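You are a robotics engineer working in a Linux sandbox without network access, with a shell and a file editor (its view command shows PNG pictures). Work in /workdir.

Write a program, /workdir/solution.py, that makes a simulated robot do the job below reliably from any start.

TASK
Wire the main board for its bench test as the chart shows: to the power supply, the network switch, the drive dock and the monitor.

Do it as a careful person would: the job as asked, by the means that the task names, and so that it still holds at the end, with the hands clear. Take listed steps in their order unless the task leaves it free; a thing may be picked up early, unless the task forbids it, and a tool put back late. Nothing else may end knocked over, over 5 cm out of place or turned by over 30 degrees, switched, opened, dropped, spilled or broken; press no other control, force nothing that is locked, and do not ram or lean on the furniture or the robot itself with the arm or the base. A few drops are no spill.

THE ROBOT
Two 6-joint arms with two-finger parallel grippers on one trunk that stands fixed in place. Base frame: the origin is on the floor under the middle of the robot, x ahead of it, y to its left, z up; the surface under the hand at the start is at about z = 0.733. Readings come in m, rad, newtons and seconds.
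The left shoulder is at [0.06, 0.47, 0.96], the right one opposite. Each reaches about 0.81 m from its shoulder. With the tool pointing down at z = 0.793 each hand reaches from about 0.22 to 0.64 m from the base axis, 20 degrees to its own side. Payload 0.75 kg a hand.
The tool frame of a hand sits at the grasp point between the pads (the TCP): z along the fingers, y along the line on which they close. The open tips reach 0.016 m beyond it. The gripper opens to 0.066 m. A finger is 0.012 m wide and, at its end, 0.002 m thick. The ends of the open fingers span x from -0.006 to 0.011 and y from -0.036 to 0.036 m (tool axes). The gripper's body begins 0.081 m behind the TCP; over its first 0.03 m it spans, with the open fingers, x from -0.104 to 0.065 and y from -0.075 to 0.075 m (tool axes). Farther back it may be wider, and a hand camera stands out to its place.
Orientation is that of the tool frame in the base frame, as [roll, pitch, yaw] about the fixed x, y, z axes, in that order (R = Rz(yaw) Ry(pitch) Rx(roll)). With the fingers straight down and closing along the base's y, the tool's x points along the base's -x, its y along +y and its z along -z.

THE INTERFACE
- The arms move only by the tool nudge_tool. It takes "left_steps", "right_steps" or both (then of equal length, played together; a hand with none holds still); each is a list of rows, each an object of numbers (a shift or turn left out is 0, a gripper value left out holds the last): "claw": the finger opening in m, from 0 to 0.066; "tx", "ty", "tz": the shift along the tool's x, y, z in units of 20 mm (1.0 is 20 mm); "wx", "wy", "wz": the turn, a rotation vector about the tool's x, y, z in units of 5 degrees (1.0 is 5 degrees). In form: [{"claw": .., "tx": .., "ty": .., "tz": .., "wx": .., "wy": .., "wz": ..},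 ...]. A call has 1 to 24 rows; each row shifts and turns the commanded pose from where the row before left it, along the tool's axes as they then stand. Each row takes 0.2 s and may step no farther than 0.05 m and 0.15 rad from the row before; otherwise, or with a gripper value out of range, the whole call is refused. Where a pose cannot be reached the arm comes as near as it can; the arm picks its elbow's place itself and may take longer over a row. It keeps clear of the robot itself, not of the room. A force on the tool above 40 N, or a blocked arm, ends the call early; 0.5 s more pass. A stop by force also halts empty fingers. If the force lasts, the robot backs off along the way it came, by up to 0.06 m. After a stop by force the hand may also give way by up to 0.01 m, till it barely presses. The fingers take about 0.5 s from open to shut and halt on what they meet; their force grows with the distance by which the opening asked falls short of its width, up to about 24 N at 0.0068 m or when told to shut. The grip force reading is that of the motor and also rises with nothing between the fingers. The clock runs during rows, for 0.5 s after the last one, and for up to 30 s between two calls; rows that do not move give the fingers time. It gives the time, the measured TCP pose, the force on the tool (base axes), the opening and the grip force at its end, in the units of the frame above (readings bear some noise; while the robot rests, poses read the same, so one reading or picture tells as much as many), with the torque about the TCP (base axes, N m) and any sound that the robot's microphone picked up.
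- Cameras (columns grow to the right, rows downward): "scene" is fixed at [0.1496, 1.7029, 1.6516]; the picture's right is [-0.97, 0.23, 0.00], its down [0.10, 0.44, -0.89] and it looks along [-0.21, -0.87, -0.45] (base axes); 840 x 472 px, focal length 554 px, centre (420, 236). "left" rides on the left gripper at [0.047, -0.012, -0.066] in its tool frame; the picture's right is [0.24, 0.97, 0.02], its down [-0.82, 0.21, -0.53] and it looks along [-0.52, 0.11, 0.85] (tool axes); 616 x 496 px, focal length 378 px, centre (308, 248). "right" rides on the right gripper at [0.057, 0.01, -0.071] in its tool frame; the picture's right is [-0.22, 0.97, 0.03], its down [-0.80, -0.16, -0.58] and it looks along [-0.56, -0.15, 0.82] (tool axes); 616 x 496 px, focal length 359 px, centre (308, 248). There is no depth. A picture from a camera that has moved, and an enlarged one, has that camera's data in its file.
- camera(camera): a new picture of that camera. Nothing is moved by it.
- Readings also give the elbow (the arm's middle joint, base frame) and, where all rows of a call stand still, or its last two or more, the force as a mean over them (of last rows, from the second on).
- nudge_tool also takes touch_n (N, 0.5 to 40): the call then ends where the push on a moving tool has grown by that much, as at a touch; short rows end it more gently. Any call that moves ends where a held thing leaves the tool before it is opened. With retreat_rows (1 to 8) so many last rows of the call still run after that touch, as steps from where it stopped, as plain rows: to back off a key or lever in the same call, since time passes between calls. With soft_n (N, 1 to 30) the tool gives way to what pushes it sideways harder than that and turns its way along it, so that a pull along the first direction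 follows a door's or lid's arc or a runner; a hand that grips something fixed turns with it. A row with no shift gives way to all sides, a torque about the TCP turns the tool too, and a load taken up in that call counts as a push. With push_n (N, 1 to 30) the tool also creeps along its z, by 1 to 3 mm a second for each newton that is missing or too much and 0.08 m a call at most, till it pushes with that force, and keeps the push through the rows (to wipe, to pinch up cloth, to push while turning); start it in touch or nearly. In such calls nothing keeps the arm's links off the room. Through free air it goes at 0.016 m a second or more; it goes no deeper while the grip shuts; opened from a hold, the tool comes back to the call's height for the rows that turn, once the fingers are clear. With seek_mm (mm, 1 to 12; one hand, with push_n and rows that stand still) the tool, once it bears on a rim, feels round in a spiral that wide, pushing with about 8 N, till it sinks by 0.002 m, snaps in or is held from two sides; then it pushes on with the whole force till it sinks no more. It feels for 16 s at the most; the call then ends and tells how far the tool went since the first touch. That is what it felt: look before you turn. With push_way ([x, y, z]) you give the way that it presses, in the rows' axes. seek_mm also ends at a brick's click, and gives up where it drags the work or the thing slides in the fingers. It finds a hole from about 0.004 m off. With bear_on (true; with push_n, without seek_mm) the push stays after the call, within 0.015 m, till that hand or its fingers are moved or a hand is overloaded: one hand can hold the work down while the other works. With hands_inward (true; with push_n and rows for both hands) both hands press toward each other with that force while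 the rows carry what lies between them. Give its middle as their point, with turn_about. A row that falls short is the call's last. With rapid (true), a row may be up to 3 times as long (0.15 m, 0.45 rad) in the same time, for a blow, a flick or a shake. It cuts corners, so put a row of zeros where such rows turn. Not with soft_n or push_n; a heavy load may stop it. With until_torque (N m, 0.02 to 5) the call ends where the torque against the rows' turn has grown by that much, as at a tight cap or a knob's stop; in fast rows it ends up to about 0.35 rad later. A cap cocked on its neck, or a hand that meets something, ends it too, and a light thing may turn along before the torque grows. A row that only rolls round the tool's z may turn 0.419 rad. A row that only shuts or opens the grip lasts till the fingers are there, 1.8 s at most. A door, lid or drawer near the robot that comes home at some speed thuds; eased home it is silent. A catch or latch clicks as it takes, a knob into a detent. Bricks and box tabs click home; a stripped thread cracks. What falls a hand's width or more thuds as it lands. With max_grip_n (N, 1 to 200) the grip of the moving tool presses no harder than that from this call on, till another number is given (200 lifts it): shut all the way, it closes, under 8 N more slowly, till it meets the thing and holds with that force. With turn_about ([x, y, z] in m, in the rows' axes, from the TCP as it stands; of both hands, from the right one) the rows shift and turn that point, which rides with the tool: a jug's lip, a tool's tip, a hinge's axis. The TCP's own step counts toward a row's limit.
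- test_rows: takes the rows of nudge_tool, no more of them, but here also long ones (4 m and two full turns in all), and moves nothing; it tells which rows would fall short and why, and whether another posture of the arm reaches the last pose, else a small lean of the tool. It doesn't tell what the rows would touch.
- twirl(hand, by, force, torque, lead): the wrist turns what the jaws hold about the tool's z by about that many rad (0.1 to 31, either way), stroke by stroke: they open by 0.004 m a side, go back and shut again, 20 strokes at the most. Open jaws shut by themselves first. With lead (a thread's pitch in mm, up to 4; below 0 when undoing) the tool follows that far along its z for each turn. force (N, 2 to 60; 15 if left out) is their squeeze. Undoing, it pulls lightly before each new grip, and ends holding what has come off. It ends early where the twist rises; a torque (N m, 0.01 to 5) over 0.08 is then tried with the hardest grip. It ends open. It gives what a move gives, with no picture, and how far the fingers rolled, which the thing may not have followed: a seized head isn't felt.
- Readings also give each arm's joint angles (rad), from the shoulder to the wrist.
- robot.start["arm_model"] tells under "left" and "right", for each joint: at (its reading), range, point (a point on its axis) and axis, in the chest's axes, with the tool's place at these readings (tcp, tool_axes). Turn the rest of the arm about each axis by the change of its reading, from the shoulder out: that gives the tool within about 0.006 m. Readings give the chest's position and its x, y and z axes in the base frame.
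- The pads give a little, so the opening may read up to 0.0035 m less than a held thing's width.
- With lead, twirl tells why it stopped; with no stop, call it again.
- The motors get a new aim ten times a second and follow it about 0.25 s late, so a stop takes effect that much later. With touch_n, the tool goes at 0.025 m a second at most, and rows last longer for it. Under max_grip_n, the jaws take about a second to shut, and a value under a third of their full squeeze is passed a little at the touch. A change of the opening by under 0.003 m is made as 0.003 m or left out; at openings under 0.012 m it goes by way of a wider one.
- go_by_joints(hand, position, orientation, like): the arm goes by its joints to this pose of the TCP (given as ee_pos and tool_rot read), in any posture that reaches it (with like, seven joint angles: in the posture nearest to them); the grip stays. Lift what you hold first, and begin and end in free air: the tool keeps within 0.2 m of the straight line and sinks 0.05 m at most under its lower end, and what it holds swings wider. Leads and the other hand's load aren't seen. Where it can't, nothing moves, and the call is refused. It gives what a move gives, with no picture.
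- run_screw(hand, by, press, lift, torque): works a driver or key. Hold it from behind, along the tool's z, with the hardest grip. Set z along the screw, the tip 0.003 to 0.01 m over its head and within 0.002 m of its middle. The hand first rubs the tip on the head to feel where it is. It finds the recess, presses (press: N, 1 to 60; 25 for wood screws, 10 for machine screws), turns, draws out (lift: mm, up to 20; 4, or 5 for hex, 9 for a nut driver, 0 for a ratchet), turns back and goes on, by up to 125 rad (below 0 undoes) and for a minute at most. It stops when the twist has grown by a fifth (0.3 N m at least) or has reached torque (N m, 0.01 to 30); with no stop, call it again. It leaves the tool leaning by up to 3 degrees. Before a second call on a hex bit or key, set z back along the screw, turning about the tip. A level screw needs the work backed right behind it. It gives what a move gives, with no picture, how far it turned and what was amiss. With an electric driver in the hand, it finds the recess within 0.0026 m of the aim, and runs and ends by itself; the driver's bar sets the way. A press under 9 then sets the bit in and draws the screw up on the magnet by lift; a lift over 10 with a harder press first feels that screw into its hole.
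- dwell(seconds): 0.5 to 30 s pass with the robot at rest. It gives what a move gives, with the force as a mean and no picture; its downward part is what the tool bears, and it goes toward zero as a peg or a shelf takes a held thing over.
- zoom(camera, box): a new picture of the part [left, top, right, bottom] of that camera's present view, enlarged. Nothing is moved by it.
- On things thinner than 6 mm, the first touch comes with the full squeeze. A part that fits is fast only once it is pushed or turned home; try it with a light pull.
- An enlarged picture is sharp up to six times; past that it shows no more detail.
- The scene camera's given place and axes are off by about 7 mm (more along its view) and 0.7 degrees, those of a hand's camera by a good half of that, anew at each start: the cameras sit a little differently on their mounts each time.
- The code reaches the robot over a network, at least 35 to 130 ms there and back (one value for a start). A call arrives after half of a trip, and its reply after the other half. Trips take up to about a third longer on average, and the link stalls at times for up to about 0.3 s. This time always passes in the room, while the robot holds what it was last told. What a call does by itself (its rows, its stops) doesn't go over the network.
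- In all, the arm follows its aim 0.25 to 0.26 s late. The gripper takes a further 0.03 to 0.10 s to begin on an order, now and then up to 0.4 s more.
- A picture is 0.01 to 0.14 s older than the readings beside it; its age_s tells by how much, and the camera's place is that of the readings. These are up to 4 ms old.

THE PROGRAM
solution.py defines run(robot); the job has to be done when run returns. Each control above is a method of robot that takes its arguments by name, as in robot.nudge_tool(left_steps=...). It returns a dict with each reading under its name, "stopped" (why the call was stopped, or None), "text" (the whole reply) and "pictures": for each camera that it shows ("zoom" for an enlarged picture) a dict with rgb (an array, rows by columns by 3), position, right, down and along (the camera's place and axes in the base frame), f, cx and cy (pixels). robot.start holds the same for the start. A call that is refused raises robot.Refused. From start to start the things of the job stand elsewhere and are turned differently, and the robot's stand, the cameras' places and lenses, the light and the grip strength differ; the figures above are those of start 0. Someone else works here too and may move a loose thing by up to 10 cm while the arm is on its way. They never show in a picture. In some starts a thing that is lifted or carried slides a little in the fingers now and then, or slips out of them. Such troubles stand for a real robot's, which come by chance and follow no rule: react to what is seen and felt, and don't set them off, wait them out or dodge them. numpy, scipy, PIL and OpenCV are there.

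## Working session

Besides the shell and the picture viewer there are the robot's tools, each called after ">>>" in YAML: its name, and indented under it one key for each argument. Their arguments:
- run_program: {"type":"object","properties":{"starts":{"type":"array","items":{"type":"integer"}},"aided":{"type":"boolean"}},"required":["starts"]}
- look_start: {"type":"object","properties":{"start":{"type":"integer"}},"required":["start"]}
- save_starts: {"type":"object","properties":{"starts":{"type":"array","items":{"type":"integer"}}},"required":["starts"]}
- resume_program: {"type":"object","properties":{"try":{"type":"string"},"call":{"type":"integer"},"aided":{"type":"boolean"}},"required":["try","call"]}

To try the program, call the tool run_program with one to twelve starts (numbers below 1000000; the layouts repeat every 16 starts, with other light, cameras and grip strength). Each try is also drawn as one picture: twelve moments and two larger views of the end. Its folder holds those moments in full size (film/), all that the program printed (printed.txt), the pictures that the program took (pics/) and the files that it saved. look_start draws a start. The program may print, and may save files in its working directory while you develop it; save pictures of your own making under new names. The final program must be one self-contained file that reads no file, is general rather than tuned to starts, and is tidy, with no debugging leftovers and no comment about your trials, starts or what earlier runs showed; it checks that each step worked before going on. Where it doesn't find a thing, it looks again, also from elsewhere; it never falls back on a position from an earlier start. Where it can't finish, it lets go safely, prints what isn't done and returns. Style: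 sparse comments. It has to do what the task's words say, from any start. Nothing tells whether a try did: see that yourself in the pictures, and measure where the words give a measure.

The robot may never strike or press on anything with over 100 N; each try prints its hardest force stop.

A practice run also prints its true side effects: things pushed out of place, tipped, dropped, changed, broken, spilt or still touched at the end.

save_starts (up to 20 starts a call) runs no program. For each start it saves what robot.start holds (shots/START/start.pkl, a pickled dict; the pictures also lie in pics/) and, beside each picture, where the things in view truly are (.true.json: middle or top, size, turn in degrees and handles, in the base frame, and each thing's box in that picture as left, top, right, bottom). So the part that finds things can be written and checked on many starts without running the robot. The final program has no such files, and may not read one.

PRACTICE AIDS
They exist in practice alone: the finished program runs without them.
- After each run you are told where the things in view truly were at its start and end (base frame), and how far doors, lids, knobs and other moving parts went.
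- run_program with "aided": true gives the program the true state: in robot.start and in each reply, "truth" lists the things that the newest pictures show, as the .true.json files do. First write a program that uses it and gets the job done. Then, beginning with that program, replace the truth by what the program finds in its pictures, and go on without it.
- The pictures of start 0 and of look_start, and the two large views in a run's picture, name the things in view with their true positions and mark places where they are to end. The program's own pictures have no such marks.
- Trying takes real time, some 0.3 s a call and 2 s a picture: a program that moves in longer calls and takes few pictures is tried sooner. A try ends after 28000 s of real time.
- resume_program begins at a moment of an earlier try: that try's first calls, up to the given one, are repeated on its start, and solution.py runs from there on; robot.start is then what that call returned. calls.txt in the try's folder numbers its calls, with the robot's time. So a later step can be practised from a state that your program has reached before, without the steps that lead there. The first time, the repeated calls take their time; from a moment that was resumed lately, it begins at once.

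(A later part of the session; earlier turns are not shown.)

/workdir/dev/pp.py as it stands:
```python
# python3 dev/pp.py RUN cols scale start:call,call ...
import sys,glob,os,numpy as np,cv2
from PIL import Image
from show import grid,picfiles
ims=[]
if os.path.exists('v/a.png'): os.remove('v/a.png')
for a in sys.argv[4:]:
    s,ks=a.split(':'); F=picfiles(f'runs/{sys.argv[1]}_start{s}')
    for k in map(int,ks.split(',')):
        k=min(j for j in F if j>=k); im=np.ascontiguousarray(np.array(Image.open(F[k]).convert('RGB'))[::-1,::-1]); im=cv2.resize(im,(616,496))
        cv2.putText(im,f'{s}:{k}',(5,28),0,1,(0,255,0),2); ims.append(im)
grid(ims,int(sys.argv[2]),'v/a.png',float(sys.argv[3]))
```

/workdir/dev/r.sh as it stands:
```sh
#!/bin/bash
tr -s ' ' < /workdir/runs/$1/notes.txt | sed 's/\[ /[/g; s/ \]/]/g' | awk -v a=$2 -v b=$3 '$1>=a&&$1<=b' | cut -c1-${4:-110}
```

```bash
cd /workdir && cat dev/debug.py && python3 dev/s.py 022_start4 022_start8
```

```text
# ======== development only
import pickle, traceback, time
np.set_printoptions(precision=2, suppress=True, linewidth=200)
TRACE = []
NOTES = []
class Tap:
    def __init__(s, robot):
        s.robot = robot; s.start = robot.start; s.Refused = robot.Refused; s.calls = []
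    def __getattr__(s, name):
        def call(**kw):
            try:
                r = getattr(s.robot, name)(**kw)
            except s.Refused as e:
                s.calls.append((name, kw, {'refused': str(e)})); note('REFUSED', name, e); raise
            s.calls.append((name, kw, {k: ({c: {a: b for a, b in p.items() if a != 'rgb'} for c, p in v.items()} if k == 'pictures' else v) for k, v in r.items()}))
            extra = [l for l in r['text'].split('\n') if l.strip() and not l.startswith(('time', 'left_', 'right_', 'chest', 'stops so far')) and 'joints allow' not in l] if name not in ('camera', 'zoom') else []
            if extra: note('  !', ' | '.join(extra)[:150])
            return r
        return call
TAP = None
def note(*a):
    NOTES.append('%d ' % (len(TAP.calls) if TAP else 0) + ' '.join('%.2f' % x if isinstance(x, (float, np.floating)) else str(x) for x in a))
def mmdeg(d): return np.r_[d[:3] / MM, d[3:] / DEG].round(1)
def xyh(T): return '(%.0f %.0f %.1f h%.1f)' % (*(T[:3, 3] / MM), heading_of(T) / DEG)
_run = run
def run(robot):
    global TAP
    TAP = Tap(robot); t0 = time.process_time()
    try:
        _run(TAP)
    except Exception:
        note(traceback.format_exc()); print(traceback.format_exc()[-600:])
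    finally:
        note('cpu', time.process_time() - t0)
        if type(robot).__name__ != 'Replay':
            pickle.dump((robot.start, TAP.calls, TRACE), open('log.pkl', 'wb'))
            open('notes.txt', 'w').write('\n'.join(NOTES) + '\n')
## 022_start4
36 switch-yellow looks:1 L25/0.2 line:4 f:19x21N d0.2 dev[20 -9 -3] !: snap
113 board-blue looks:1 R20/0.0 hold:19 line:3 f:23x23N d0.5 dev[1 -0 -0] !: snap pull:10x11N d0.4 dev[-19 -2 -2]
248 board-yellow looks:1 R20/0.1 line:5 f:24x30N d0.4 dev[2 -2 -2] !: snap pull:13x16N d0.1 dev[-14 -7 2]
358 board-red looks:1 L30/2.1 hold:21 line:4 f:28x25N d0.1 dev[-14 -7 2] !: snap
532 supply-red looks:1 L25/2.4 line:4 f:63x490N d-3.5 dev[49 34 -23] @712 SETBACK the plug did not go home
715 supply-red i:1.00/-3.5 L30/0.6 f:123x22N d0.1 dev[151 42 -65] !: snap pull:17x15N d0.2 dev[107 58 -52]
1012 monitor-white looks:1 R20/1.6 line:4 f:14x13N d0.3 dev[19 5 -3] !: snap
1081 dock-blue looks:1 R20/0.0 line:3 f:15x18N d0.2 dev[10 -1 2] !: snap
1156 board-white looks:1 R15/0.1 hold:17 line:3 f:20x18N d-0.1 dev[-5 -1 3] !: snap
1288 PLUGGED 8 dict_values([1, 1, 1, 1, 2, 1, 1, 1])
wmo 0.99 0.2 | bdo 0.97 -0.4 | wbo 1.00 0. | bbo 1.00 -0.7 | ybo 0.97 -0.3 | rbo 0.98 -0.8 | ysw 0.81 0.1 | rsu 0.98 0.
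## 022_start8
36 board-yellow looks:1 L20/0.0 hold:19 line:3 f:26x31N d-0.7 dev[36 -16 -5] !: snap pull:10x-2N d-0.8 dev[-21 -0 -1]
178 switch-yellow looks:1 L20/0.0 @198 SETBACK a lead is caught
205 switch-yellow i:0.00/-4. looks:1 L20/0.0 @228 SETBACK a lead is caught
235 switch-yellow i:0.00/-4. looks:1 L25/0.1 @258 SETBACK a lead is caught
265 board-blue looks:1 L30/0.4 @282 SETBACK the fingers did not get down beside the plug
283 board-blue i:0.10/-6.2 looks:1 L25/0.3 @303 SETBACK the fingers did not get down beside the plug
304 board-blue i:0.07/-6.7 looks:1 L30/0.4 @324 SETBACK the fingers did not get down beside the plug
325 dock-blue looks:1 R35/5.4 @340 SETBACK the fingers did not get down beside the plug
341 dock-blue i:0.00/-4. looks:1 R35/5.7 @359 SETBACK the fingers did not get down beside the plug
360 dock-blue i:0.00/-4. looks:1 R35/5.7 @378 SETBACK the fingers did not get down beside the plug
379 supply-red looks:1 L15/2.2 @401 SETBACK a lead is caught
408 supply-red i:0.00/-4. looks:1 L10/2.4 @431 SETBACK a lead is caught
438 supply-red i:0.00/-4. looks:1 L15/3.5 @461 SETBACK a lead is caught
468 monitor-white looks:1 R30/0.4 @476 SETBACK the plug is no longer where it was seen
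477 monitor-white i:0.12/-6.5 looks:1 R30/0.4 @487 SETBACK the plug is no longer where it was seen
488 monitor-white i:0.12/-7.2 looks:1 R25/0.5 @506 SETBACK the fingers did not get down beside the plug
507 switch-yellow i:0.00/-4. looks:1 L25/0.1 @531 SETBACK a lead is caught
538 switch-yellow i:0.00/-4. looks:1 L10/2.3 @559 SETBACK the plug is not seen in the fingers
566 board-red looks:1 L10/0.4 @586 SETBACK a lead is caught
593 board-red i:0.12/-7.2 looks:1 L10/0.4 @616 SETBACK a lead is caught
623 board-red i:0.07/-8. looks:1 L10/0.4 @646 SETBACK a lead is caught
653 board-blue i:0.09/-6.5 looks:1 L30/0.4 @674 SETBACK the fingers did not get down beside the plug
675 board-blue i:0.14/-11.7 looks:1 L30/0.4 @695 SETBACK the fingers did not get down beside the plug
696 dock-blue i:0.01/-7.5 looks:1 R35/5.7 @714 SETBACK the fingers did not get down beside the plug
715 dock-blue i:0.01/-7.9 looks:1 R35/5.7 @733 SETBACK the fingers did not get down beside the plug
734 board-red i:0.07/-7.9 looks:1 L10/0.4 @758 SETBACK a lead is caught
765 board-red i:0.07/-8. looks:1 L0/1.7 @788 SETBACK a lead is caught
795 supply-red i:0.00/-4. looks:1 L20/4.7 @818 SETBACK a lead is caught
825 supply-red i:0.00/-4. looks:1 L10/2.6 @848 SETBACK a lead is caught
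855 monitor-white i:0.13/-6.3 looks:1 R30/0.4 @866 SETBACK the plug is no longer where it was seen
867 monitor-white i:0.07/-11. looks:1 R25/0.5 @885 SETBACK the fingers did not get down beside the plug
886 clear-board-blue looks:1 L25/2.7> @902 SETBACK the fingers did not get down beside the plug
903 clear-board-blue looks:1 L25/2.9> @919 SETBACK the fingers did not get down beside the plug
920 clear-board-blue looks:1 L30/2.7> @936 SETBACK the fingers did not get down beside the plug
937 board-white looks:1 R45/5.2 @945 SETBACK the plug is no longer where it was seen
946 board-white i:0.13/-9.5 looks:1 R45/5.1 @959 SETBACK the plug is no longer where it was seen
960 board-white i:0.14/-13.3 looks:1 R45/5.2 @973 SETBACK the plug is no longer where it was seen
973 board-white i:0.11/-13.4 looks:1 R40/5.9 @986 SETBACK the plug is no longer where it was seen
987 board-white i:0.10/-10.6 looks:1 R45/5.1 @999 SETBACK the plug is no longer where it was seen
1004 board-blue i:0.07/-6.9 looks:1 L30/2.4 @1024 SETBACK the fingers did not get down beside the plug
1025 dock-blue i:0.01/-3.8 looks:1 R45/6.7 @1035 SETBACK the plug is no longer where it was seen
1036 supply-red i:0.00/-4. looks:1 L25/5.1 @1056 SETBACK the fingers did not close on the plug's sides
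1060 monitor-white i:0.09/-6.8 looks:6 R30/2.3 @1081 SETBACK the plug is no longer where it was seen
1082 switch-yellow i:0.00/-4. looks:1 L15/0.1 @1101 SETBACK the fingers did not get down beside the plug
1102 board-blue i:0.11/-4.1 looks:1 L25/1.2 @1123 SETBACK the fingers did not get down beside the plug
1124 dock-blue i:0.02/-7.9 looks:1 R40/5.8 @1134 SETBACK the plug is no longer where it was seen
1135 supply-red i:0.00/-4. looks:1 L10/2.8 @1159 SETBACK a lead is caught
1166 monitor-white i:0.08/-8.6 looks:1 R25/2.4 @1185 SETBACK the fingers did not get down beside the plug
1186 switch-yellow i:0.00/-4. looks:1 L20/1.8 @1205 SETBACK the fingers did not get down beside the plug
1206 board-red i:0.11/-6.7 looks:1 L5/1.0 @1229 SETBACK a lead is caught
1236 board-red i:0.12/-6.9 looks:1 L0/1.7 @1259 SETBACK a lead is caught
1266 board-white i:0.11/-10.4 looks:1 R45/5.1 @1279 SETBACK the plug is no longer where it was seen
1280 board-white i:0.12/-11.2 looks:1 R40/6.8 @1293 SETBACK the plug is no longer where it was seen
1298 board-blue i:0.11/-6.7 looks:1 L30/0.4 @1318 SETBACK the fingers did not get down beside the plug
1319 board-blue i:0.12/-3.9 looks:1 L30/0.4 @1339 SETBACK the fingers did not get down beside the plug
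1340 dock-blue i:0.01/-7.6 looks:1 R40/5.8 @1350 SETBACK the plug is no longer where it was seen
1350 dock-blue i:0.01/-7.9 looks:1 R45/6.7 @1360 SETBACK the plug is no longer where it was seen
1361 supply-red i:0.00/-4. looks:1 L10/3.1 @1385 SETBACK a lead is caught
1392 supply-red i:0.00/-4. looks:1 L15/5.5 !: stopped in row 6 (left hand): the force on t @1423 SETBACK a lead is caught
1430 monitor-white i:0.12/-8.3 looks:3 @1443 SETBACK the plug lies where it cannot be taken
1443 switch-yellow i:0.00/-4. looks:1 L15/0.1 line:3 f:26x23N d-0.1 dev[46 13 -10] !: snap pull:7x5N d-0.5 dev[28 7 -6]
1571 board-red i:0.06/-6.9 looks:1 L10/2.3 hold:19 line:4 f:24x15N d-2.4 dev[14 -3 -17] !: stopped in row 1 (left hand): the force on t @1689 SETBACK the plug did not go home
1695 board-red i:0.98/-3.9 L5/2.8 hold:19 f:7x15N d1.7 dev[15 -5 -18] !: snap
1749 clear-board-white looks:1 R10/3.1>
1781 monitor-white i:0.12/-6.5 looks:7 R25/2.7 line:3 f:17x15N d0.3 dev[6 2 0] !: snap
1877 board-white i:0.12/-10.1 looks:1 R20/11.2>
1921 board-white i:0.13/-10.7 looks:1 L25/4.6 line:6 f:14x5N d-7.5 dev[25 -12 -12] @1995 SETBACK the plug did not go home
2020 PLUGGED 4 dict_values([1, 8, 9, 9, 9, 9, 9, 9])
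ybo 0.91 -1. | ybo 0.93 -0.6 | wmo 0.97 -0.1 | ybo 0.96 -0.7 | rbo 0.95 0.1 | ysw 1.00 -0.3
```

```bash
cd /workdir && dev/r.sh 022_start4 556 720 120 | awk 'NR<12 || NR%3==0 || NR>62'
```

```text
574 lookout [-40.2 1.7 46.7] 9
575 in hand 0.98 [1.5 -0.4 -1.5 -0. 0.7 0.9]
575 panel 10 [-0.2 0.7 -0.5 -0. 0. 0.1]
579 in hand 1.00 [-0.8 0.1 0.4 -0. 0.8 -0.7]
579 line 1.00 0 [-26.1 0.9 -0.6 0.3 0.9 -0.3]
581 in hand 0.92 [-1.2 0.3 0.7 0.1 0.7 -0.4]
581 line 0.92 0 [-9.8 1.4 1.1 -0. 0.7 0.1]
583 line 1.00 2 [-3.5 -0.7 0.9 -0.2 0.1 0.4]
585 f -0 [0 -4 -4] 0.93 3 [-7.6 -1.3 0.4 0.1 -0.9] dev [-0.6 1.2 1.1] slip 0.24 side 0.00
587 f 1 [1 3 4] 0.93 2 [-8.1 -0.4 0.6 -0.1 0.4] dev [-0.4 0.8 0.5] slip 0.25 side 1.00
589 f 2 [-2 -5 -2] 1.00 2 [-7.7 -0.6 0.2 -0.3 -0.] dev [-0.4 1.3 0.4] slip 0.22 side 1.31
591 f 3 [-3 -7 -3] 0.90 2 [-7.8 -0.4 0.3 -0.3 -0.4] dev [-0.4 1. 0.3] slip 0.21 side 1.85
597 f 6 [-2 -6 -2] 0.97 2 [-7.3 -0. 0.2 -0.4 -0.5] dev [-0.2 0.9 0.3] slip 0.22 side 2.14
603 f 9 [-3 1 3] 0.97 2 [-7. -0.1 0.3 -0.1 0.1] dev [-0.2 0.9 0.1] slip 0.19 side 1.41
609 f 5 [-2 1 1] 0.97 3 [-6.9 0.1 0.2 -0.2 -0.3] dev [-0. 0.6 0.4] slip 0.17 side -0.00
615 f 10 [-4 0 1] 0.97 3 [-6.7 0.5 0.7 -0.4 -0.] dev [0.2 0.6 0.2] slip 0.29 side -0.00
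621 f 15 [-6 4 5] 0.89 3 [-5.2 1.4 1. -0.6 -1.3] dev [0.3 -2.6 1.6] slip 0.21 side -1.29
627 f 18 [-7 7 4] 0.93 3 [-4.2 1.3 1.1 -0.9 -0.3] dev [1.2 -3.2 2.2] slip -0.06 side -1.06
633 f 18 [-7 -9 -4] 0.90 3 [-4.2 2.2 1.6 -0.9 -0.8] dev [2.8 2.2 -1.] slip 0.03 side 4.86
639 f 17 [-6 -8 -5] 0.93 3 [-4.6 2.5 1.9 -0.8 -1.1] dev [3.9 5.7 -3.2] slip 0.05 side 4.89
645 f 17 [-6 -6 -4] 0.72 3 [-4. 2.4 1.7 -0.6 0.1] dev [8.1 10. -4.7] slip 0.09 side 5.48
651 f 13 [-4 -6 -4] 0.83 3 [-4.1 2.6 1.8 -0.4 -1.6] dev [17.8 14. -8.1] slip -0.12 side 3.63
657 f 12 [-4 -6 -2] 0.79 3 [-3.8 2. 1.5 -0.3 -1.9] dev [23.2 15. -9.] slip -0.36 side 3.39
663 f 9 [-2 -6 4] 0.79 3 [-4.4 2.6 2.2 -0.3 -1.6] dev [32.7 18. -11.9] slip -0.28 side 3.28
669 f 9 [-2 -3 0] 0.90 3 [-3.8 2.3 1.9 -0.4 -0.8] dev [36.7 19.3 -12.7] slip -0.33 side 3.39
674 line 0.94 3 [4.5 0.2 0.3 -0.2 0.7 -0.9]
680 f 7 [-3 0 -1] 0.96 3 [-4.4 -0.6 -0.1 0.2 -0.5] dev [34.5 21.9 -14.4] slip -0.17 side 0.00
686 f 11 [-5 4 2] 0.90 4 [-3.9 -0.4 0.9 -0.2 -0.2] dev [36.8 20.4 -13.9] slip 0.02 side 0.00
692 f 11 [-1 -7 -6] 0.93 3 [-3. 0.1 0.6 -0. 0.1] dev [41.5 22.6 -14.9] slip 0.10 side 3.38
694 f 11 [-1 -7 -4] 1.00 3 [-3.4 0.5 1. -0.2 -0.5] dev [42.8 23.7 -16.3] slip 0.10 side 3.36
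696 f 10 [-1 -8 -5] 0.89 4 [-3.3 0.6 1. -0.1 -1.] dev [43.6 25.3 -17.2] slip 0.14 side 3.35
698 f 10 [0 -7 -5] 0.89 4 [-3.1 0.6 0.9 -0.2 -0.8] dev [44.2 26.9 -18.1] slip 0.17 side 3.35
700 f 10 [-2 -6 -6] 0.86 4 [-3.4 0.7 1.3 -0. -0.6] dev [45.6 28.7 -19.4] slip 0.16 side 3.34
702 f 10 [1 -7 -4] 0.79 4 [-3.4 0.8 1.3 -0.1 -0.9] dev [46.6 30. -20.6] slip 0.12 side 3.33
704 f 10 [-1 -6 -3] 0.89 3 [-3.6 1. 1.4 -0.4 -1.5] dev [47. 30.6 -21.] slip 0.21 side 3.33
706 f 10 [-1 -6 -6] 0.89 3 [-3.5 1. 1.3 -0.4 -1.8] dev [47.1 30.9 -21.2] slip 0.19 side 3.33
708 f 11 [-1 -6 -2] 0.89 3 [-3.3 1. 1.2 -0.3 -1.4] dev [47.9 32.2 -21.7] slip 0.18 side 3.37
710 f 11 [1 -7 -6] 0.93 4 [-3. 0.9 1.2 -0.1 -0.6] dev [48.3 33.6 -22.5] slip 0.19 side 3.36
712 f 490 [-5 0 3] 0.86 4 [-3.5 1.2 1.8 -0.2 0.3] dev [49.4 34.3 -23.4] slip 0.29 side 3.35
712 SETBACK the plug did not go home
715 ===== supply red
720 panel 17 [0.2 -1.2 -0.4 0. 0.1 -0.2]
```

```bash
cd /workdir && ls runs/022_start4 runs/022_start4/film; cat runs/022_start4/printed.txt | tail -20; dev/r.sh 022_start4 740 1012 120 | awk 'NR%6==0' | cut -c1-110;  dev/r.sh 022_start4 1270 1290 120
```

```text
runs/022_start4:
calls.txt
film
film.png
log.pkl
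notes.txt
pics
printed.txt
solution.py

runs/022_start4/film:
00_0s.png
01_38s.png
02_88s.png
03_140s.png
04_193s.png
05_267s.png
06_369s.png
07_509s.png
08_660s.png
09_813s.png
10_949s.png
11_1059s.png
750 f 8 [1 -7 -7] 0.56 14 [-5.8 -0.3 0.8 -0.5 -1.8] dev [63.3 44.6 -31.5] slip 0.12 side 3.31
762 f 8 [2 -8 -7] 0.67 15 [-5.7 -0.3 0.8 -0.3 -1.3] dev [70.7 53.8 -38.4] slip 0.16 side 3.25
774 f 5 [0 -4 -4] 0.63 15 [-5.7 -0.2 0.9 -0.2 -2.1] dev [81.7 58.8 -43.6] slip 0.15 side 3.24
786 f 6 [-2 -5 1] 0.67 15 [-5.7 -0.2 0.9 -0.3 -2.2] dev [86.9 61.1 -46.] slip 0.13 side 3.59
798 f 5 [-2 -3 2] 0.56 15 [-5.6 -0.3 0.8 -0.2 -2.2] dev [93.9 61.6 -48.4] slip -0.02 side 3.47
810 f 4 [-7 -3 3] 0.63 15 [-5.6 -0.3 0.7 -0.4 -2.1] dev [98.1 61.2 -49.7] slip -0.06 side 3.34
822 f 2 [-5 -3 3] 0.63 14 [-5.6 -0.3 0.8 -0.5 -1.8] dev [106. 60.9 -52.2] slip 0.13 side 3.27
834 f 5 [-5 -4 2] 0.63 15 [-5.5 -0.4 0.6 -0.3 -1.9] dev [107.8 60.1 -52.6] slip -0.00 side 4.49
846 f 7 [-6 -3 0] 0.63 15 [-5.5 -0.6 0.7 -0.2 -0.7] dev [112. 60.5 -54.3] slip -0.02 side 4.30
858 f 5 [-7 -2 3] 0.67 14 [-5.4 -0.4 0.7 -0.3 -1.9] dev [115.5 58.8 -54.9] slip -0.06 side 3.67
870 f 5 [-7 -2 4] 0.70 14 [-5.5 -0.4 0.6 -0.3 -2.1] dev [119. 57.5 -55.8] slip -0.07 side 3.78
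882 f 6 [-7 -3 4] 0.70 14 [-5.4 -0.4 0.9 -0.2 -2.2] dev [124.1 57.2 -57.5] slip -0.06 side 3.55
894 f 6 [-5 -3 0] 0.63 11 [-5.4 -0.3 1.1 -0.3 -1.7] dev [128.9 55.6 -58.7] slip 0.11 side 3.88
906 f 7 [-10 -3 4] 0.56 7 [-5.4 -0.3 2.4 -0.2 -1.9] dev [131.2 52.4 -59.1] slip 0.59 side 3.59
918 f 6 [-10 -2 6] 0.70 11 [-5.2 -0.4 1.5 -0.3 -1.7] dev [134.6 47.5 -59.1] slip -0.51 side 3.83
930 f 6 [-10 -1 5] 0.63 8 [-5.7 -0.7 2. -0.3 -1.5] dev [138. 43.7 -59.4] slip -0.40 side 2.88
942 f 8 [-12 -2 6] 0.56 8 [-5.1 -0.7 3.1 -0.4 -0.8] dev [140.7 41.3 -60.] slip 0.03 side 3.41
954 f 15 [-23 3 5] 0.63 8 [-3.1 -1.4 1.8 -0.2 2.8] dev [144.6 41.5 -62.2] slip -0.75 side -3.37
966 f 19 [-25 5 6] 0.59 8 [-1.3 -1.2 1.7 -0.4 3.3] dev [146.5 41.8 -63.4] slip -0.84 side -5.51
977 pull 1 [8 0 -6] 0.59 8 [-0. -1.1 1.8 -0.4 1.] dev [148.6 42. -64.2] slip -0.89 side 0.00
989 pull 7 [10 1 -4] 0.63 11 [0.3 -0.9 1.6 -0.4 1.] dev [135.9 51.3 -61.2] slip -0.85 side -2.96
1001 pull 12 [9 3 -2] 0.67 13 [0.2 -0.8 1.6 -0.4 0.1] dev [120.2 56.5 -56.4] slip -0.86 side -7.99
1270 inspect board white 1.00 [0. 0.2 0. 0. 0. -0.]
1272 panel 10 [-0.1 -0.4 0.5 0.1 -0. 0.1]
1273 inspect board blue 1.00 [-0.7 0.4 0. 0. 0. -2.7]
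1275 panel 10 [-0.2 0.2 0.4 0.1 -0. -0.]
1276 inspect board yellow 0.97 [-0.3 -0.1 0. -0. 0. 1.9]
1278 panel 14 [0.2 0.3 0.6 0.1 -0. 0.]
1279 inspect board red 0.98 [-0.8 0.1 -0. -0. -0. -2.1]
1283 panel 20 [-0.2 0.3 -0.3 -0.1 0. -0.1]
1284 inspect switch yellow 0.81 [0.1 -0.3 0. -0.1 0. 1.4]
1286 panel 15 [0. -0.4 -0.5 -0. 0.1 0.]
1287 inspect supply red 0.98 [0. -0.1 -0. 0. -0. 1.2]
1288 PLUGGED 8 dict_values([1, 1, 1, 1, 2, 1, 1, 1])
1288 cpu 71.20
```

View /workdir/runs/022_start4/film.png

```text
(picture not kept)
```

```bash
cd /workdir && cat > dev/t.py <<'E'
import pickle,sys
st,calls,tr=pickle.load(open('/workdir/runs/022_start4/log.pkl','rb'))
last={}
for k,(n,kw,r) in enumerate([('s',0,st)]+calls):
    t=r.get('truth')
    if not t: continue
    if k==0: print(type(t), str(t)[:300])
    items=t if isinstance(t,list) else sum([v if isinstance(v,list) else v.get('things',[]) for v in t.values()],[])
    for it in items:
        if 'supply' in it.get('name',''):
            s=str({a:b for a,b in it.items() if a not in('box','name','size','handles')})
            if k-last.get('k',-999)>60 and s!=last.get('s'): print(k,s[:150]); last={'k':k,'s':s}
            fin=s
print(fin[:200])
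E
python3 dev/t.py; head -4 runs/022_start4/notes.txt | cut -c1-300; python3 dev/pp.py 022 3 0.6 4:575,721,800,900,1001,1286
```

```text
<class 'list'> [{'name': 'red lead', 'centre': [0.322, 0.199, 0.746], 'corners': [[0.257, 0.161, 0.745], [0.409, 0.161, 0.75], [0.425, 0.247, 0.75], [0.267, 0.24, 0.745]], 'top_z': 0.75}, {'name': 'red plug', 'centre': [0.448, 0.246, 0.75], 'size': [0.013, 0.013, 0.048], 'yaw': -91.0, 'tilt': 90, 'foot_top_z': [0.
1 {'centre': [0.54, 0.279, 0.807], 'yaw': -37.0, 'tilt': 0, 'foot_top_z': [0.743, 0.87]}
620 {'centre': [0.542, 0.278, 0.807], 'yaw': -36.0, 'tilt': 0, 'foot_top_z': [0.743, 0.87]}
681 {'centre': [0.554, 0.308, 0.807], 'yaw': -52.0, 'tilt': 0, 'foot_top_z': [0.743, 0.87]}
742 {'centre': [0.563, 0.326, 0.807], 'yaw': -64.0, 'tilt': 0, 'foot_top_z': [0.743, 0.87]}
803 {'centre': [0.572, 0.349, 0.807], 'yaw': -87.0, 'tilt': 0, 'foot_top_z': [0.743, 0.87]}
864 {'centre': [0.588, 0.357, 0.807], 'yaw': -93.0, 'tilt': 0, 'foot_top_z': [0.743, 0.87]}
925 {'centre': [0.609, 0.36, 0.807], 'yaw': -97.0, 'tilt': 0, 'foot_top_z': [0.743, 0.87]}
986 {'centre': [0.605, 0.361, 0.807], 'yaw': -99.0, 'tilt': 0, 'foot_top_z': [0.743, 0.87]}
1280 {'centre': [0.581, 0.352, 0.807], 'yaw': -89.0, 'tilt': 0, 'foot_top_z': [0.743, 0.87]}
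{'centre': [0.581, 0.352, 0.807], 'yaw': -89.0, 'tilt': 0, 'foot_top_z': [0.743, 0.87]}
36 survey 745.54 97.64 [('lswitch', 6), ('rboard', 5), ('rmonitor', 3), ('rdock', 3), ('lsupply', 2), ('lboard', 1), ('rsupply', 1)] 2
36 {'switch': '(528 105 788.5 h2.8)', 'board': '(542 -103 788.5 h0.2)', 'dock': '(532 -299 788.5 h-2.8)', 'monitor': '(520 -441 788.5 h1.5)', 'supply': '(506 226 788.5 h52.0)'}
36 mat 4.43 (0 -87 0.0 h-1.1) 410.92
36 red [('2.20', '(465 240 751.5 h-1.4)'), ('3.16', '(446 168 751.2 h16.5)'), ('0.01', '(446 243 751.9 h10.0)')]
```

View /workdir/v/a.png

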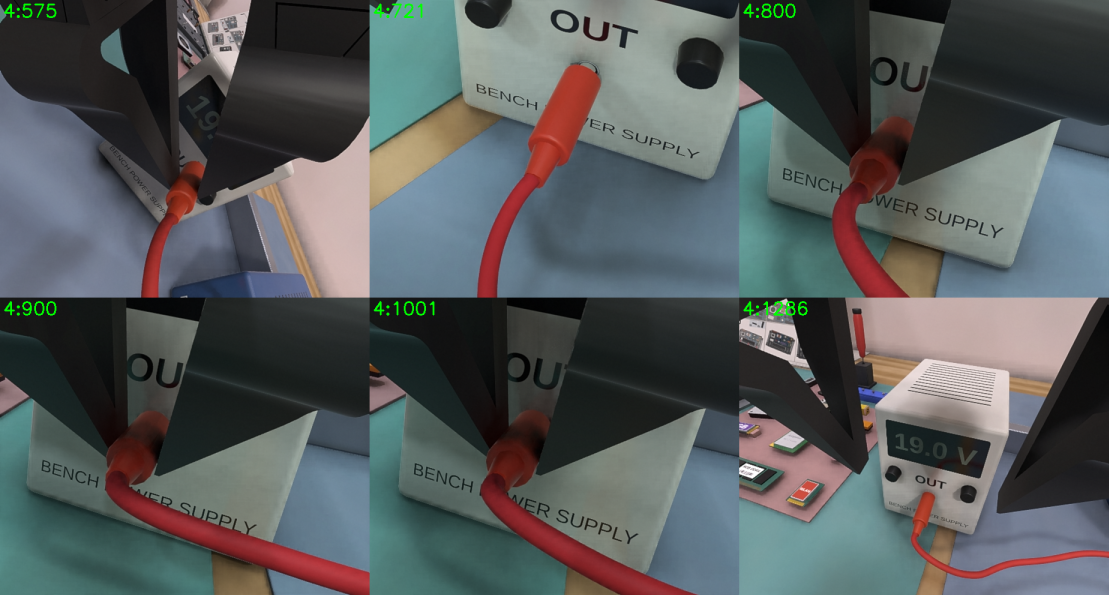

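```bash
cd /workdir && cat > dev/t.py <<'E'
import json,glob,os
for s in range(20):
    th={}
    for f in glob.glob(f'/workdir/shots/{s}/pics/*.true.json')+glob.glob(f'/workdir/shots/{s}/*.true.json'):
        d=json.load(open(f)); d=d if isinstance(d,list) else d.get('things',d)
        for it in d:
            th[it['name']]=it
    o=[]
    for n in ('supply','switch','main board','dock','monitor'):
        m=[v for k,v in th.items() if n in k and 'yaw' in v]
        o.append('%4.0f %4.0f %4.0f'%(m[0]['centre'][0]*1e3,m[0]['centre'][1]*1e3,m[0]['yaw']) if m else '   -    -    -')
    print('%2d'%s,' | '.join(o))
E
python3 dev/t.py; sed -n 1,60p dev/lib.py
```

```text
 0    -    -    - |  626  112  -92 |  588  -82  -90 |  594 -279  -87 |  590 -427  -95
 1  610  299 -132 |  608  134 -107 |  582  -62 -100 |  585 -263  -96 |    -    -    -
 2    -    -    - |  570  248  -89 |  586   19  -90 |  602 -176  -87 |  608 -311  -87
 3  474  413  -91 |  554  242  -86 |  555   38  -81 |  559 -153  -87 |    -    -    -
 4    -    -    - |  590  114  -87 |  607  -96  -89 |  599 -296  -92 |  588 -434  -88
 5    -    -    - |  554  232  -87 |  545   24  -81 |  570 -173  -84 |  583 -317  -87
 6  573  362 -124 |  571  162  -99 |  556  -42 -102 |  532 -233  -99 |    -    -    -
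 7    -    -    - |  593  225  -82 |  601    9  -95 |  556 -170  -93 |  601 -335  -92
 8  539  507  -81 |  580  325  -74 |  608  129  -79 |  663  -56  -85 |    -    -    -
 9  465  454  -73 |  501  310  -86 |  534   98  -78 |    -    -    - |    -    -    -
10    -    -    - |  592  166 -114 |    -    -    - |    -    -    - |    -    -    -
11  533  432  -84 |  567  293  -92 |  583   52  -85 |  572 -146  -89 |    -    -    -
12  517  300  -73 |  567  127  -93 |  570  -66  -92 |  601 -260  -77 |    -    -    -
13  622  228  -87 |  617  102  -92 |  604 -115  -95 |  633 -314  -90 |    -    -    -
14  602  301  -93 |  557  156 -103 |    -    -    - |  567 -240 -103 |  548 -383  -81
15  535  414  -73 |  567  269  -82 |  585   44  -68 |    -    -    - |    -    -    -
16  592  293  -97 |  626  112  -92 |  588  -82  -90 |  594 -279  -87 |    -    -    -
17    -    -    - |  608  134 -107 |  582  -61 -100 |  585 -263  -96 |  558 -396  -97
18  525  410 -126 |  570  248  -89 |  586   19  -90 |    -    -    - |    -    -    -
19    -    -    - |  554  242  -86 |  555   38  -81 |  559 -153  -87 |  587 -309  -82
import glob,pickle,sys,time
for f in sorted(glob.glob('/workdir/src/*.py')): exec(compile(open(f).read(),f,'exec'))
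from show import grid,picfiles
np.set_printoptions(precision=3, suppress=True, linewidth=200)
NAMES={'bench power supply':'supply','network switch':'switch','drive dock':'dock','test monitor':'monitor','main board test rig':'board'}
def truth_of(L):
    D={};PL={}
    for e in L:
        T=e[4]
        if isinstance(T,dict): T=T['things']
        for t in T or []:
            if t['name'] in NAMES: D[NAMES[t['name']]]=t
            if t['name'].endswith('plug'): PL[tuple(t['centre'])]=t
    return D,list(PL.values())
def plot(series,out='v/a.png',W=1400,H=130):
    ims=[]
    for name,curves in series:
        im=np.full((H,W,3),255,np.uint8); curves=[np.asarray(c,float) for c in curves]
        lo=min(c.min() for c in curves); hi=max(c.max() for c in curves)+1e-9
        Y=lambda v:(H-8-(v-lo)/(hi-lo)*(H-16))
        if lo<0<hi: cv2.line(im,(0,int(Y(0))),(W,int(Y(0))),(200,200,200))
        for c,col in zip(curves,[(200,0,0),(0,0,220),(0,150,0),(200,120,0)]):
            pts=np.c_[np.linspace(2,W-2,len(c)),Y(c)].astype(np.int32); cv2.polylines(im,[pts],False,col,1,cv2.LINE_AA)
            for p in pts: cv2.circle(im,tuple(p),2,col,-1)
        cv2.putText(im,f'{name} {lo:.2f}..{hi:.2f}',(5,14),0,.45,(0,0,0)); im[-1]=0
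        ims.append(im)
    grid(ims,1,out)
def read_pose(r,h): return frame(Rotation.from_euler('xyz',r[h+'_tool_rot']).as_matrix(),r[h+'_ee_pos'])
from PIL import Image
import os
if 'run' not in globals(): run=None
exec(open('/workdir/dev/debug.py').read())
class Replay:
    offline=True
    class Refused(Exception): pass
    class End(BaseException): pass
    def __init__(s,d,stop=None):
        s.d=d; s.start,s.calls,s.trace=pickle.load(open(d+'/log.pkl','rb')); s.files=picfiles(d); s.k=0; s.stop=stop or len(s.calls)
    def reply(s,k):
        name,kw,r=s.calls[k]; r=dict(r)
        if 'refused' in r: raise s.Refused(r['refused'])
        r['pictures']={c:dict(p,rgb=np.array(Image.open(s.files[k+1]).convert('RGB'))) for c,p in r.get('pictures',{}).items()}
        return r
    def __getattr__(s,name):
        def call(**kw):
            if s.k>=s.stop or s.calls[s.k][0]!=name: raise s.End(s.k)
            s.k+=1; return s.reply(s.k-1)
        return call
    def truth(s,k):
        for j in range(k-1,-1,-1):
            t=s.calls[j][2].get('truth')
            if t: return t['things'] if isinstance(t,dict) else t
LAY=pickle.load(open('/workdir/dev/lay.pkl','rb'))
def surveyed(d):
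    R=Replay(d); B=Bench(R); B.survey(); return R,B
def view_at(R,B,k):
    name,kw,_=R.calls[k-1]; arm=B.arms[kw['camera']=='right']
    return arm.picture(R.reply(k-1),'zoom' if name=='zoom' else kw['camera'])
def flip(im): return np.ascontiguousarray(np.clip(im,0,255).astype(np.uint8)[::-1,::-1])
def joint_log(R,hand):
```

```bash
cd /workdir && dev/r.sh 022_start8 60 160 125 | grep -v "in hand\|panel\|lying" | sed 's/ slip.*//' | tail -62
```

```text
60 hold 5.54 [14.15 -79.27 14.24] [0.67 1.09 0.97 1.39 0.42 -1.63]
78 pressing 19.31 1.47 [-1.7 -0.2 0.3 -0.2 -0.6 0.3] [-6.6 -5.1 25.8]
80 line 0.89 10 [-23.3 -1.1 2.1 -0.1 -1. -0.1]
82 line 0.96 10 [-11.1 -0.3 0.8 -0.1 -1.1 0.3]
84 line 1.00 13 [-3.7 -0.3 -0.2 0. 0. 0.3]
86 f -0 [-5 7 2] 0.96 12 [-11.8 0.2 -0.5 0.1 0.3] dev [0.7 -0.3 -0.]
88 f 1 [-6 5 4] 0.94 13 [-10.5 -0.4 -0. 0.1 0.5] dev [0.6 -0.4 -0.1]
90 f 2 [-7 6 1] 0.88 12 [-9.6 -0.1 -0. -0.1 -0.1] dev [0.3 -0.5 -0.1]
92 f 3 [-10 10 4] 0.92 12 [-9.4 -0.2 -0.1 -0.1 0.1] dev [0.3 -0.6 -0.1]
94 f 4 [-5 3 4] 0.94 12 [-8.1 -0.2 -0.1 -0.1 0.3] dev [1.3 -0.6 -0.]
96 f 6 [-12 11 4] 0.82 12 [-6.1 -0.2 0. 0.2 0.4] dev [0.6 -0.6 -0.1]
98 f 8 [-10 7 4] 0.92 12 [-6. -0.2 0. 0.3 0.5] dev [0.6 -0.8 -0.1]
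100 f 9 [-10 6 2] 0.84 12 [-5.4 -0.3 -0.4 -0.3 -0.] dev [0.5 -0.8 -0.1]
102 f 11 [-14 10 1] 0.78 12 [-5.3 -0.3 -0.4 -0. -0.1] dev [0.4 -0.7 0.]
104 f 13 [-12 7 2] 0.88 12 [-5.3 -0.4 -0.4 0. 0.5] dev [0.3 -0.9 -0.1]
105 brace 2.76 [-1.31 3.46 3.82] [-1.8 -2.2 24.7]
107 f 14 [-15 12 0] 0.80 13 [-4.9 -0.4 -0.1 -0. 0.8] dev [1.8 -0.8 -0.6]
108 brace 2.09 [-0.53 2.51 3.68] [2.9 2. 27.8]
110 f 17 [-16 11 1] 0.82 13 [-4.8 -0.4 -0. -0. 0.5] dev [1.9 -0.8 -0.6]
111 brace 5.73 [-2. 3.87 3.73] [-3.4 -3.2 27.6]
113 f 15 [-11 4 1] 0.62 13 [-4.1 -0.4 0.7 -0.5 1.] dev [4.4 -1.1 -1.8]
114 brace 3.90 [-2.38 4.67 3.7] [2.8 2.8 25.6]
116 f 17 [-17 11 1] 0.60 13 [-3.7 -0.4 0.8 0. 1.] dev [6.7 -1.1 -2.7]
117 brace 5.02 [-2.59 4.55 3.69] [5.9 3.7 25.4]
119 f 17 [-16 10 1] 0.47 14 [-3.1 -0.4 0.8 -0.3 1.7] dev [10. -1.3 -4.1]
120 brace 5.39 [-2.99 4.58 3.62] [-5.7 -4.3 26.6]
122 f 18 [-18 11 0] 0.49 14 [-3. -0.3 0.8 -0.1 1.4] dev [13.4 -1.5 -5.5]
123 brace 6.18 [-3.28 5.09 3.72] [0.7 0.8 26.]
125 f 19 [-17 9 0] 0.43 14 [-2.7 -0.4 0.8 -0.5 1.6] dev [16.6 -1.7 -7.]
126 brace 6.63 [-4.78 5.78 3.5] [3.5 2.1 27.6]
128 f 18 [-12 5 -3] 0.41 15 [-2. -0.3 0.9 -0.5 1.9] dev [21.5 -2.3 -9.]
129 brace 6.02 [-18.43 -4.44 -44.92] [-4.9 -3.8 2.2]
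131 f 18 [-13 10 5] 0.41 14 [-1.9 -0. 1.3 -0.6 2.2] dev [26.5 0.2 -10.5]
132 brace 5.81 [-14.8 -1.85 -31.93] [5.3 2.7 -6.4]
134 f 21 [-14 9 5] 0.35 14 [-1.8 0.2 1.3 0. -0.5] dev [27.4 -1.7 -9.9]
135 brace 8.66 [-16.17 -0.52 -31.83] [6.7 5.6 -6.6]
137 f 23 [-14 8 3] 0.42 14 [-1.8 0.1 1.3 -0.2 0.2] dev [27.5 -1.8 -9.9]
138 brace 11.00 [-21.61 3.3 -33.57] [3. 2.8 -5.2]
140 f 25 [-13 10 -1] 0.44 14 [-1.7 0.2 1.4 -0.4 -0.9] dev [28.1 -3.2 -9.4]
141 brace 11.00 [-21.71 3.21 -33.76] [2.7 2.9 -5.5]
143 f 25 [-14 8 -1] 0.48 14 [-1.6 0.3 1.4 -0.5 -1.] dev [29.5 -5.9 -8.6]
144 brace 11.00 [-21.82 3.1 -33.96] [1.3 0.5 -3.7]
146 f 28 [-17 10 -2] 0.50 14 [-1.5 0.3 1.5 -0.5 -2.1] dev [32. -9.3 -7.1]
147 brace 11.00 [-21.4 3.93 -32.44] [-1. -1. -2.4]
148 ! heard: snap
149 f 29 [-17 8 -1] 0.46 15 [-1.4 0.3 1.5 -0.4 -2.3] dev [34.5 -13. -5.6]
150 brace 11.00 [-21.4 4.23 -31.54] [-2. -1.2 -2.4]
152 f 31 [-20 13 -1] 0.60 14 [-0.7 0.1 1.5 -0.3 -1.3] dev [36.3 -15.6 -4.7]
157 pull -0 [15 -10 -2] 0.52 12 [-0.2 0.3 1.4 -0.2 -1.9] dev [32. -13.2 -4.4]
159 pull -1 [15 -10 -3] 0.54 13 [-0.3 0.2 1.4 -0.1 -1.5] dev [27.3 -12. -4.1]
```

```bash
cd /workdir && dev/r.sh 022_start4 972 1012 125 | sed 's/ slip [^ ]*//'; dev/r.sh 022_start4 215 248 125 | sed 's/ slip [^ ]*//' | grep pull;  dev/r.sh 022_start4 320 358 125 | sed 's/ slip [^ ]*//' | grep pull
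```

```text
972 f 22 [-28 5 3] 0.59 8 [-0.5 -1.2 1.6 -0.4 3.3] dev [146.9 41.9 -63.5] side -6.29
974 f 22 [-23 1 -2] 0.56 7 [0.1 -1.1 1.7 -0.7 2.2] dev [151. 41.8 -65.2] side 0.00
977 pull 1 [8 0 -6] 0.59 8 [-0. -1.1 1.8 -0.4 1.] dev [148.6 42. -64.2] side 0.00
979 pull 2 [11 0 -7] 0.63 8 [0.1 -1. 1.7 -0.4 0.9] dev [147. 42.4 -63.6] side -0.49
981 pull 4 [9 0 -5] 0.63 8 [-0. -1. 1.7 -0.5 1.1] dev [145.3 43.6 -63.1] side -1.18
983 pull 4 [10 0 -5] 0.67 8 [0.1 -1. 1.7 -0.4 0.6] dev [142.4 45.8 -62.5] side -1.79
985 pull 5 [10 0 -5] 0.67 8 [-0. -1. 1.8 -0.4 0.3] dev [140.3 47.7 -61.9] side -1.75
987 pull 6 [9 0 -4] 0.59 10 [0.3 -0.9 1.7 -0.3 0.8] dev [137.5 50.4 -61.5] side -2.18
989 pull 7 [10 1 -4] 0.63 11 [0.3 -0.9 1.6 -0.4 1.] dev [135.9 51.3 -61.2] side -2.96
991 pull 8 [10 1 -4] 0.67 12 [0.3 -0.9 1.6 -0.4 0.7] dev [133.7 53.1 -60.7] side -3.81
993 pull 10 [9 1 -3] 0.67 12 [0.3 -0.9 1.6 -0.4 0.9] dev [131.7 53.9 -60.1] side -5.52
995 pull 11 [9 1 -3] 0.67 13 [0.3 -0.8 1.6 -0.5 0.5] dev [129.3 54.8 -59.3] side -6.35
997 pull 11 [10 2 -4] 0.70 13 [0.3 -0.8 1.6 -0.2 0.3] dev [125.9 55.8 -58.3] side -6.98
999 pull 12 [9 1 -3] 0.67 13 [0.3 -0.8 1.6 -0.5 0.7] dev [123.6 56.4 -57.6] side -7.38
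1001 pull 12 [9 3 -2] 0.67 13 [0.2 -0.8 1.6 -0.4 0.1] dev [120.2 56.5 -56.4] side -7.99
1003 pull 13 [8 2 -3] 0.67 13 [0.3 -0.8 1.6 -0.3 0.2] dev [117.5 57.1 -55.6] side -7.23
1005 pull 14 [7 4 2] 0.63 13 [0.2 -0.8 1.6 -0.5 0.4] dev [114.8 57.6 -54.5] side -8.73
1007 pull 14 [6 2 1] 0.67 13 [0.3 -0.7 1.5 -0.3 -0.3] dev [110.1 58. -53.2] side -9.15
1009 pull 15 [6 2 4] 0.81 14 [0.2 -0.8 1.2 -0.5 -0.] dev [107. 58.5 -52.1] side -8.31
1012 ===== monitor white
227 pull 3 [14 11 -5] 0.91 13 [0.4 -0.1 -0.4 -0.6 0.4] dev [0.5 0.5 -0.4] side 0.00
229 pull 4 [14 10 -6] 0.89 13 [0.4 -0.1 -0.4 -0.4 0.4] dev [-1. 0.1 -0.4] side -0.05
231 pull 6 [13 10 -6] 0.93 13 [0.5 -0.1 -0.4 -0.3 0.1] dev [-2.1 0. -0.4] side -0.03
233 pull 8 [14 10 -4] 0.91 12 [0.4 -0.1 -0.4 -0.4 -0.1] dev [-3.5 -0.8 -0.5] side -0.04
235 pull 8 [15 9 -5] 0.91 12 [0.4 -0.1 -0.4 0. 0.6] dev [-6.2 -1.2 -0.8] side 0.23
237 pull 9 [15 10 -4] 0.89 12 [0.4 -0.1 -0.4 0.1 0.7] dev [-8.7 -1.3 -1.1] side 0.41
239 pull 10 [13 8 -4] 0.93 12 [0.4 -0.2 -0.4 -0. 0.5] dev [-10.4 -1.8 -1.4] side 0.60
241 pull 10 [14 8 -3] 0.87 12 [0.4 -0.2 -0.4 0. 0.8] dev [-13.8 -1.9 -1.7] side 1.05
243 pull 10 [15 9 -4] 0.85 12 [0.4 -0.2 -0.4 -0. 1.] dev [-16.6 -2.1 -2.1] side 1.58
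245 pull 11 [14 7 -4] 0.85 12 [0.4 -0.2 -0.4 -0.1 1.4] dev [-19.3 -2. -2.4] side 2.60
331 pull 3 [14 14 -6] 0.87 14 [0.4 0.2 0.1 -0.4 0.4] dev [1.7 -1.5 -2.] side 0.00
333 pull 3 [10 8 -6] 0.87 13 [0.4 0.2 0.1 -0.1 -0.2] dev [-0.3 -2.7 -1.5] side 0.05
335 pull 5 [14 13 -4] 0.93 14 [0.3 0.2 0.1 -0.3 0.] dev [-0.6 -3. -1.3] side 0.25
337 pull 6 [12 8 -5] 0.93 13 [0.3 0.2 0.2 0.1 -0.7] dev [-3. -4.4 -0.6] side 0.48
339 pull 7 [17 11 -5] 0.89 13 [0.3 0.2 0.1 -0.2 -0.6] dev [-4.4 -4.9 -0.2] side 1.02
341 pull 8 [14 11 -5] 0.91 13 [0.3 0.2 0.1 0. -0.6] dev [-6.4 -5.8 0.4] side 1.52
343 pull 9 [16 11 -5] 0.93 13 [0.2 0.2 0.2 0.2 -0.7] dev [-7.5 -6.2 0.7] side 2.31
345 pull 10 [13 9 -5] 0.93 13 [0.2 0.2 0.2 0. -0.6] dev [-8.3 -6.3 0.9] side 3.07
347 pull 11 [16 10 -4] 0.95 13 [0.2 0.1 0.1 0.1 -0.8] dev [-9.9 -6.7 1.2] side 3.75
349 pull 13 [16 9 -4] 0.93 14 [0.2 0.2 0.2 -0.1 -1.] dev [-10.8 -7. 1.5] side 4.79
351 pull 14 [17 8 -5] 0.93 14 [0.2 0.2 0.2 -0.1 -1.] dev [-11.3 -6.8 1.6] side 5.91
353 pull 15 [15 7 -4] 0.95 14 [0.2 0.2 0.2 -0. -1.1] dev [-12.5 -6.6 1.8] side 6.65
355 pull 16 [14 3 -4] 0.93 13 [0.1 0.2 0.1 0. -1.2] dev [-13.9 -6.6 1.9] side 7.53
```

```bash
cd /workdir && dev/r.sh 022_start8 1590 1750 125 | grep -v "in hand\|panel\|lying\|line" | sed 's/ slip.*//' | awk 'NR<3||NR>14' | cut -c1-100; dev/r.sh 022_start8 1955 1996 125 | sed 's/ slip.*//' | tail -8
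```

```text
1608 lookout [-70.3 0.1 36.3] 14
1611 hold 5.65 [14.16 -79.28 13.74] [0.9 1.03 0.99 -0.89 0.46 1.13]
1662 f 10 [-14 4 4] 1.00 16 [-3.6 -1.5 -1. -0.4 1.] dev [-11.5 0.6 -6.2]
1664 f 10 [-14 3 2] 1.00 16 [-3.4 -1.6 -1.1 -0.1 1.2] dev [-9.1 0.4 -7.2]
1666 f 11 [-13 3 2] 1.00 16 [-3.3 -1.6 -1. -0.4 1.4] dev [-6.7 0.2 -8.4]
1668 f 10 [-14 2 2] 1.00 16 [-3. -1.6 -1.1 -0.2 1.6] dev [-3. -0.1 -10.]
1670 f 9 [-14 3 1] 1.00 16 [-2.6 -1.6 -1. -0.2 2.] dev [0.6 -0.6 -11.9]
1672 f 9 [-15 3 2] 0.97 16 [-2.4 -1.6 -1.1 -0.3 1.4] dev [3.7 -0.9 -13.3]
1674 f 9 [-17 3 3] 0.97 16 [-2.2 -1.6 -0.9 0.4 1.6] dev [6.4 -1.4 -14.6]
1676 f 10 [-17 3 2] 1.00 16 [-2. -1.6 -1.1 0.3 1.6] dev [9. -1.9 -15.8]
1678 f 11 [-25 4 7] 1.00 16 [-1.9 -1.7 -1. 1.5 2.] dev [11. -2.1 -16.5]
1680 f 15 [-36 5 11] 1.00 16 [-1.7 -1.9 -1.2 3.8 3.] dev [11.5 -2.2 -16.6]
1681 brace 2.33 [1.27 1.04 3.68] [-5.4 -8.8 27.6]
1683 f 15 [-29 3 10] 0.97 16 [-1.7 -1.7 -1.1 3.9 3.7] dev [12.1 -2.4 -16.9]
1684 brace 3.40 [-17.79 -6.99 -49.07] [-1.2 0.1 8.6]
1686 f 15 [-34 3 9] 1.00 16 [-2.1 -1.4 -0.5 4.1 4.7] dev [13.9 -2.8 -17.2]
1687 brace 3.36 [-14.52 -6.66 -44.94] [-2.4 -2.6 -1.4]
1688 ! stopped in row 1 (left hand): the force on the tool passed its limit at 40 N (the readings ar
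1689 f 15 [-6 2 6] 1.00 16 [-2.4 -1.3 -0.1 5.4 5.3] dev [13.9 -2.7 -17.3]
1689 SETBACK the plug did not go home
1695 ===== board red
1701 inspect board red 0.97 [-3.5 -0.3 0. -0. 0. 3.8]
1701 inspect board red 0.98 [-3.9 -0.5 0.7 -0. 0.4 3.8]
1701 plan left cost 2.89 pitch 5.00 open 27.77 
1708 down [0.8 -0.1 0.3 -0.1 -0.4 0.]
1709 width -1.67
1710 hold 6.20 [14.16 -79.28 14.24] [0.67 1.05 1.07 1.5 0.41 -1.76]
1729 pressing 19.61 1.55 [-2.2 -0.8 0.8 0.2 -0.5 0.8] [-0.6 0.2 23.]
1731 f 3 [-16 6 5] 1.00 2 [-3.8 -0.3 2. 0.2 -0.7] dev [13.3 -4.8 -17.3]
1733 f 6 [-22 8 6] 1.00 2 [-3.7 -0.6 1.2 0.7 0.7] dev [14.3 -5.2 -17.8]
1735 f 8 [-26 9 6] 1.00 2 [-3. -0.7 -0.5 0.6 0.7] dev [14.9 -5.5 -17.9]
1737 f 11 [-28 9 5] 1.00 2 [-2.5 -0.7 -1.6 0.7 0.4] dev [15.1 -5.5 -17.9]
1739 f 11 [-24 7 2] 1.00 2 [-1.3 -0.5 -1.7 0.2 0.4] dev [15.5 -5.8 -18.]
1740 ! heard: snap
1741 f 12 [-25 8 1] 1.00 2 [1.1 -0.5 -1.7 0.4 -0.2] dev [15. -5.7 -17.8]
1743 f 15 [-29 9 3] 1.00 2 [1.7 -0.5 -1.8 0.6 -0.2] dev [15.1 -5.4 -17.8]
1749 ===== clear board white
1984 f 3 [-16 12 4] 0.95 11 [-6.3 -0.6 0.7 0.2 -0.2] dev [16.5 -8.7 -16.6]
1986 f 5 [-17 11 3] 0.95 10 [-6.6 -0.6 0.8 0.2 -0.3] dev [16.9 -9.1 -16.4]
1988 f 6 [-16 10 2] 0.95 10 [-6.1 -0.5 0.5 0.2 -0.3] dev [16.7 -9.9 -16.3]
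1990 f 7 [-7 3 1] 0.95 10 [-6.4 -0.5 0.8 -0.2 -0.9] dev [17.8 -10.9 -15.7]
1992 f 7 [-16 12 2] 0.95 10 [-6. -0.4 0.5 -0.1 -1.1] dev [18.8 -13.2 -15.]
1994 f 5 [-14 10 2] 0.95 9 [-8. -0.8 2.1 -0.3 -2.7] dev [25.6 -12.2 -12.]
1995 f 5 [-14 11 2] 0.93 10 [-7.5 -0.6 1.7 -0.3 -2.6] dev [25.2 -12.4 -12.2]
1995 SETBACK the plug did not go home
```

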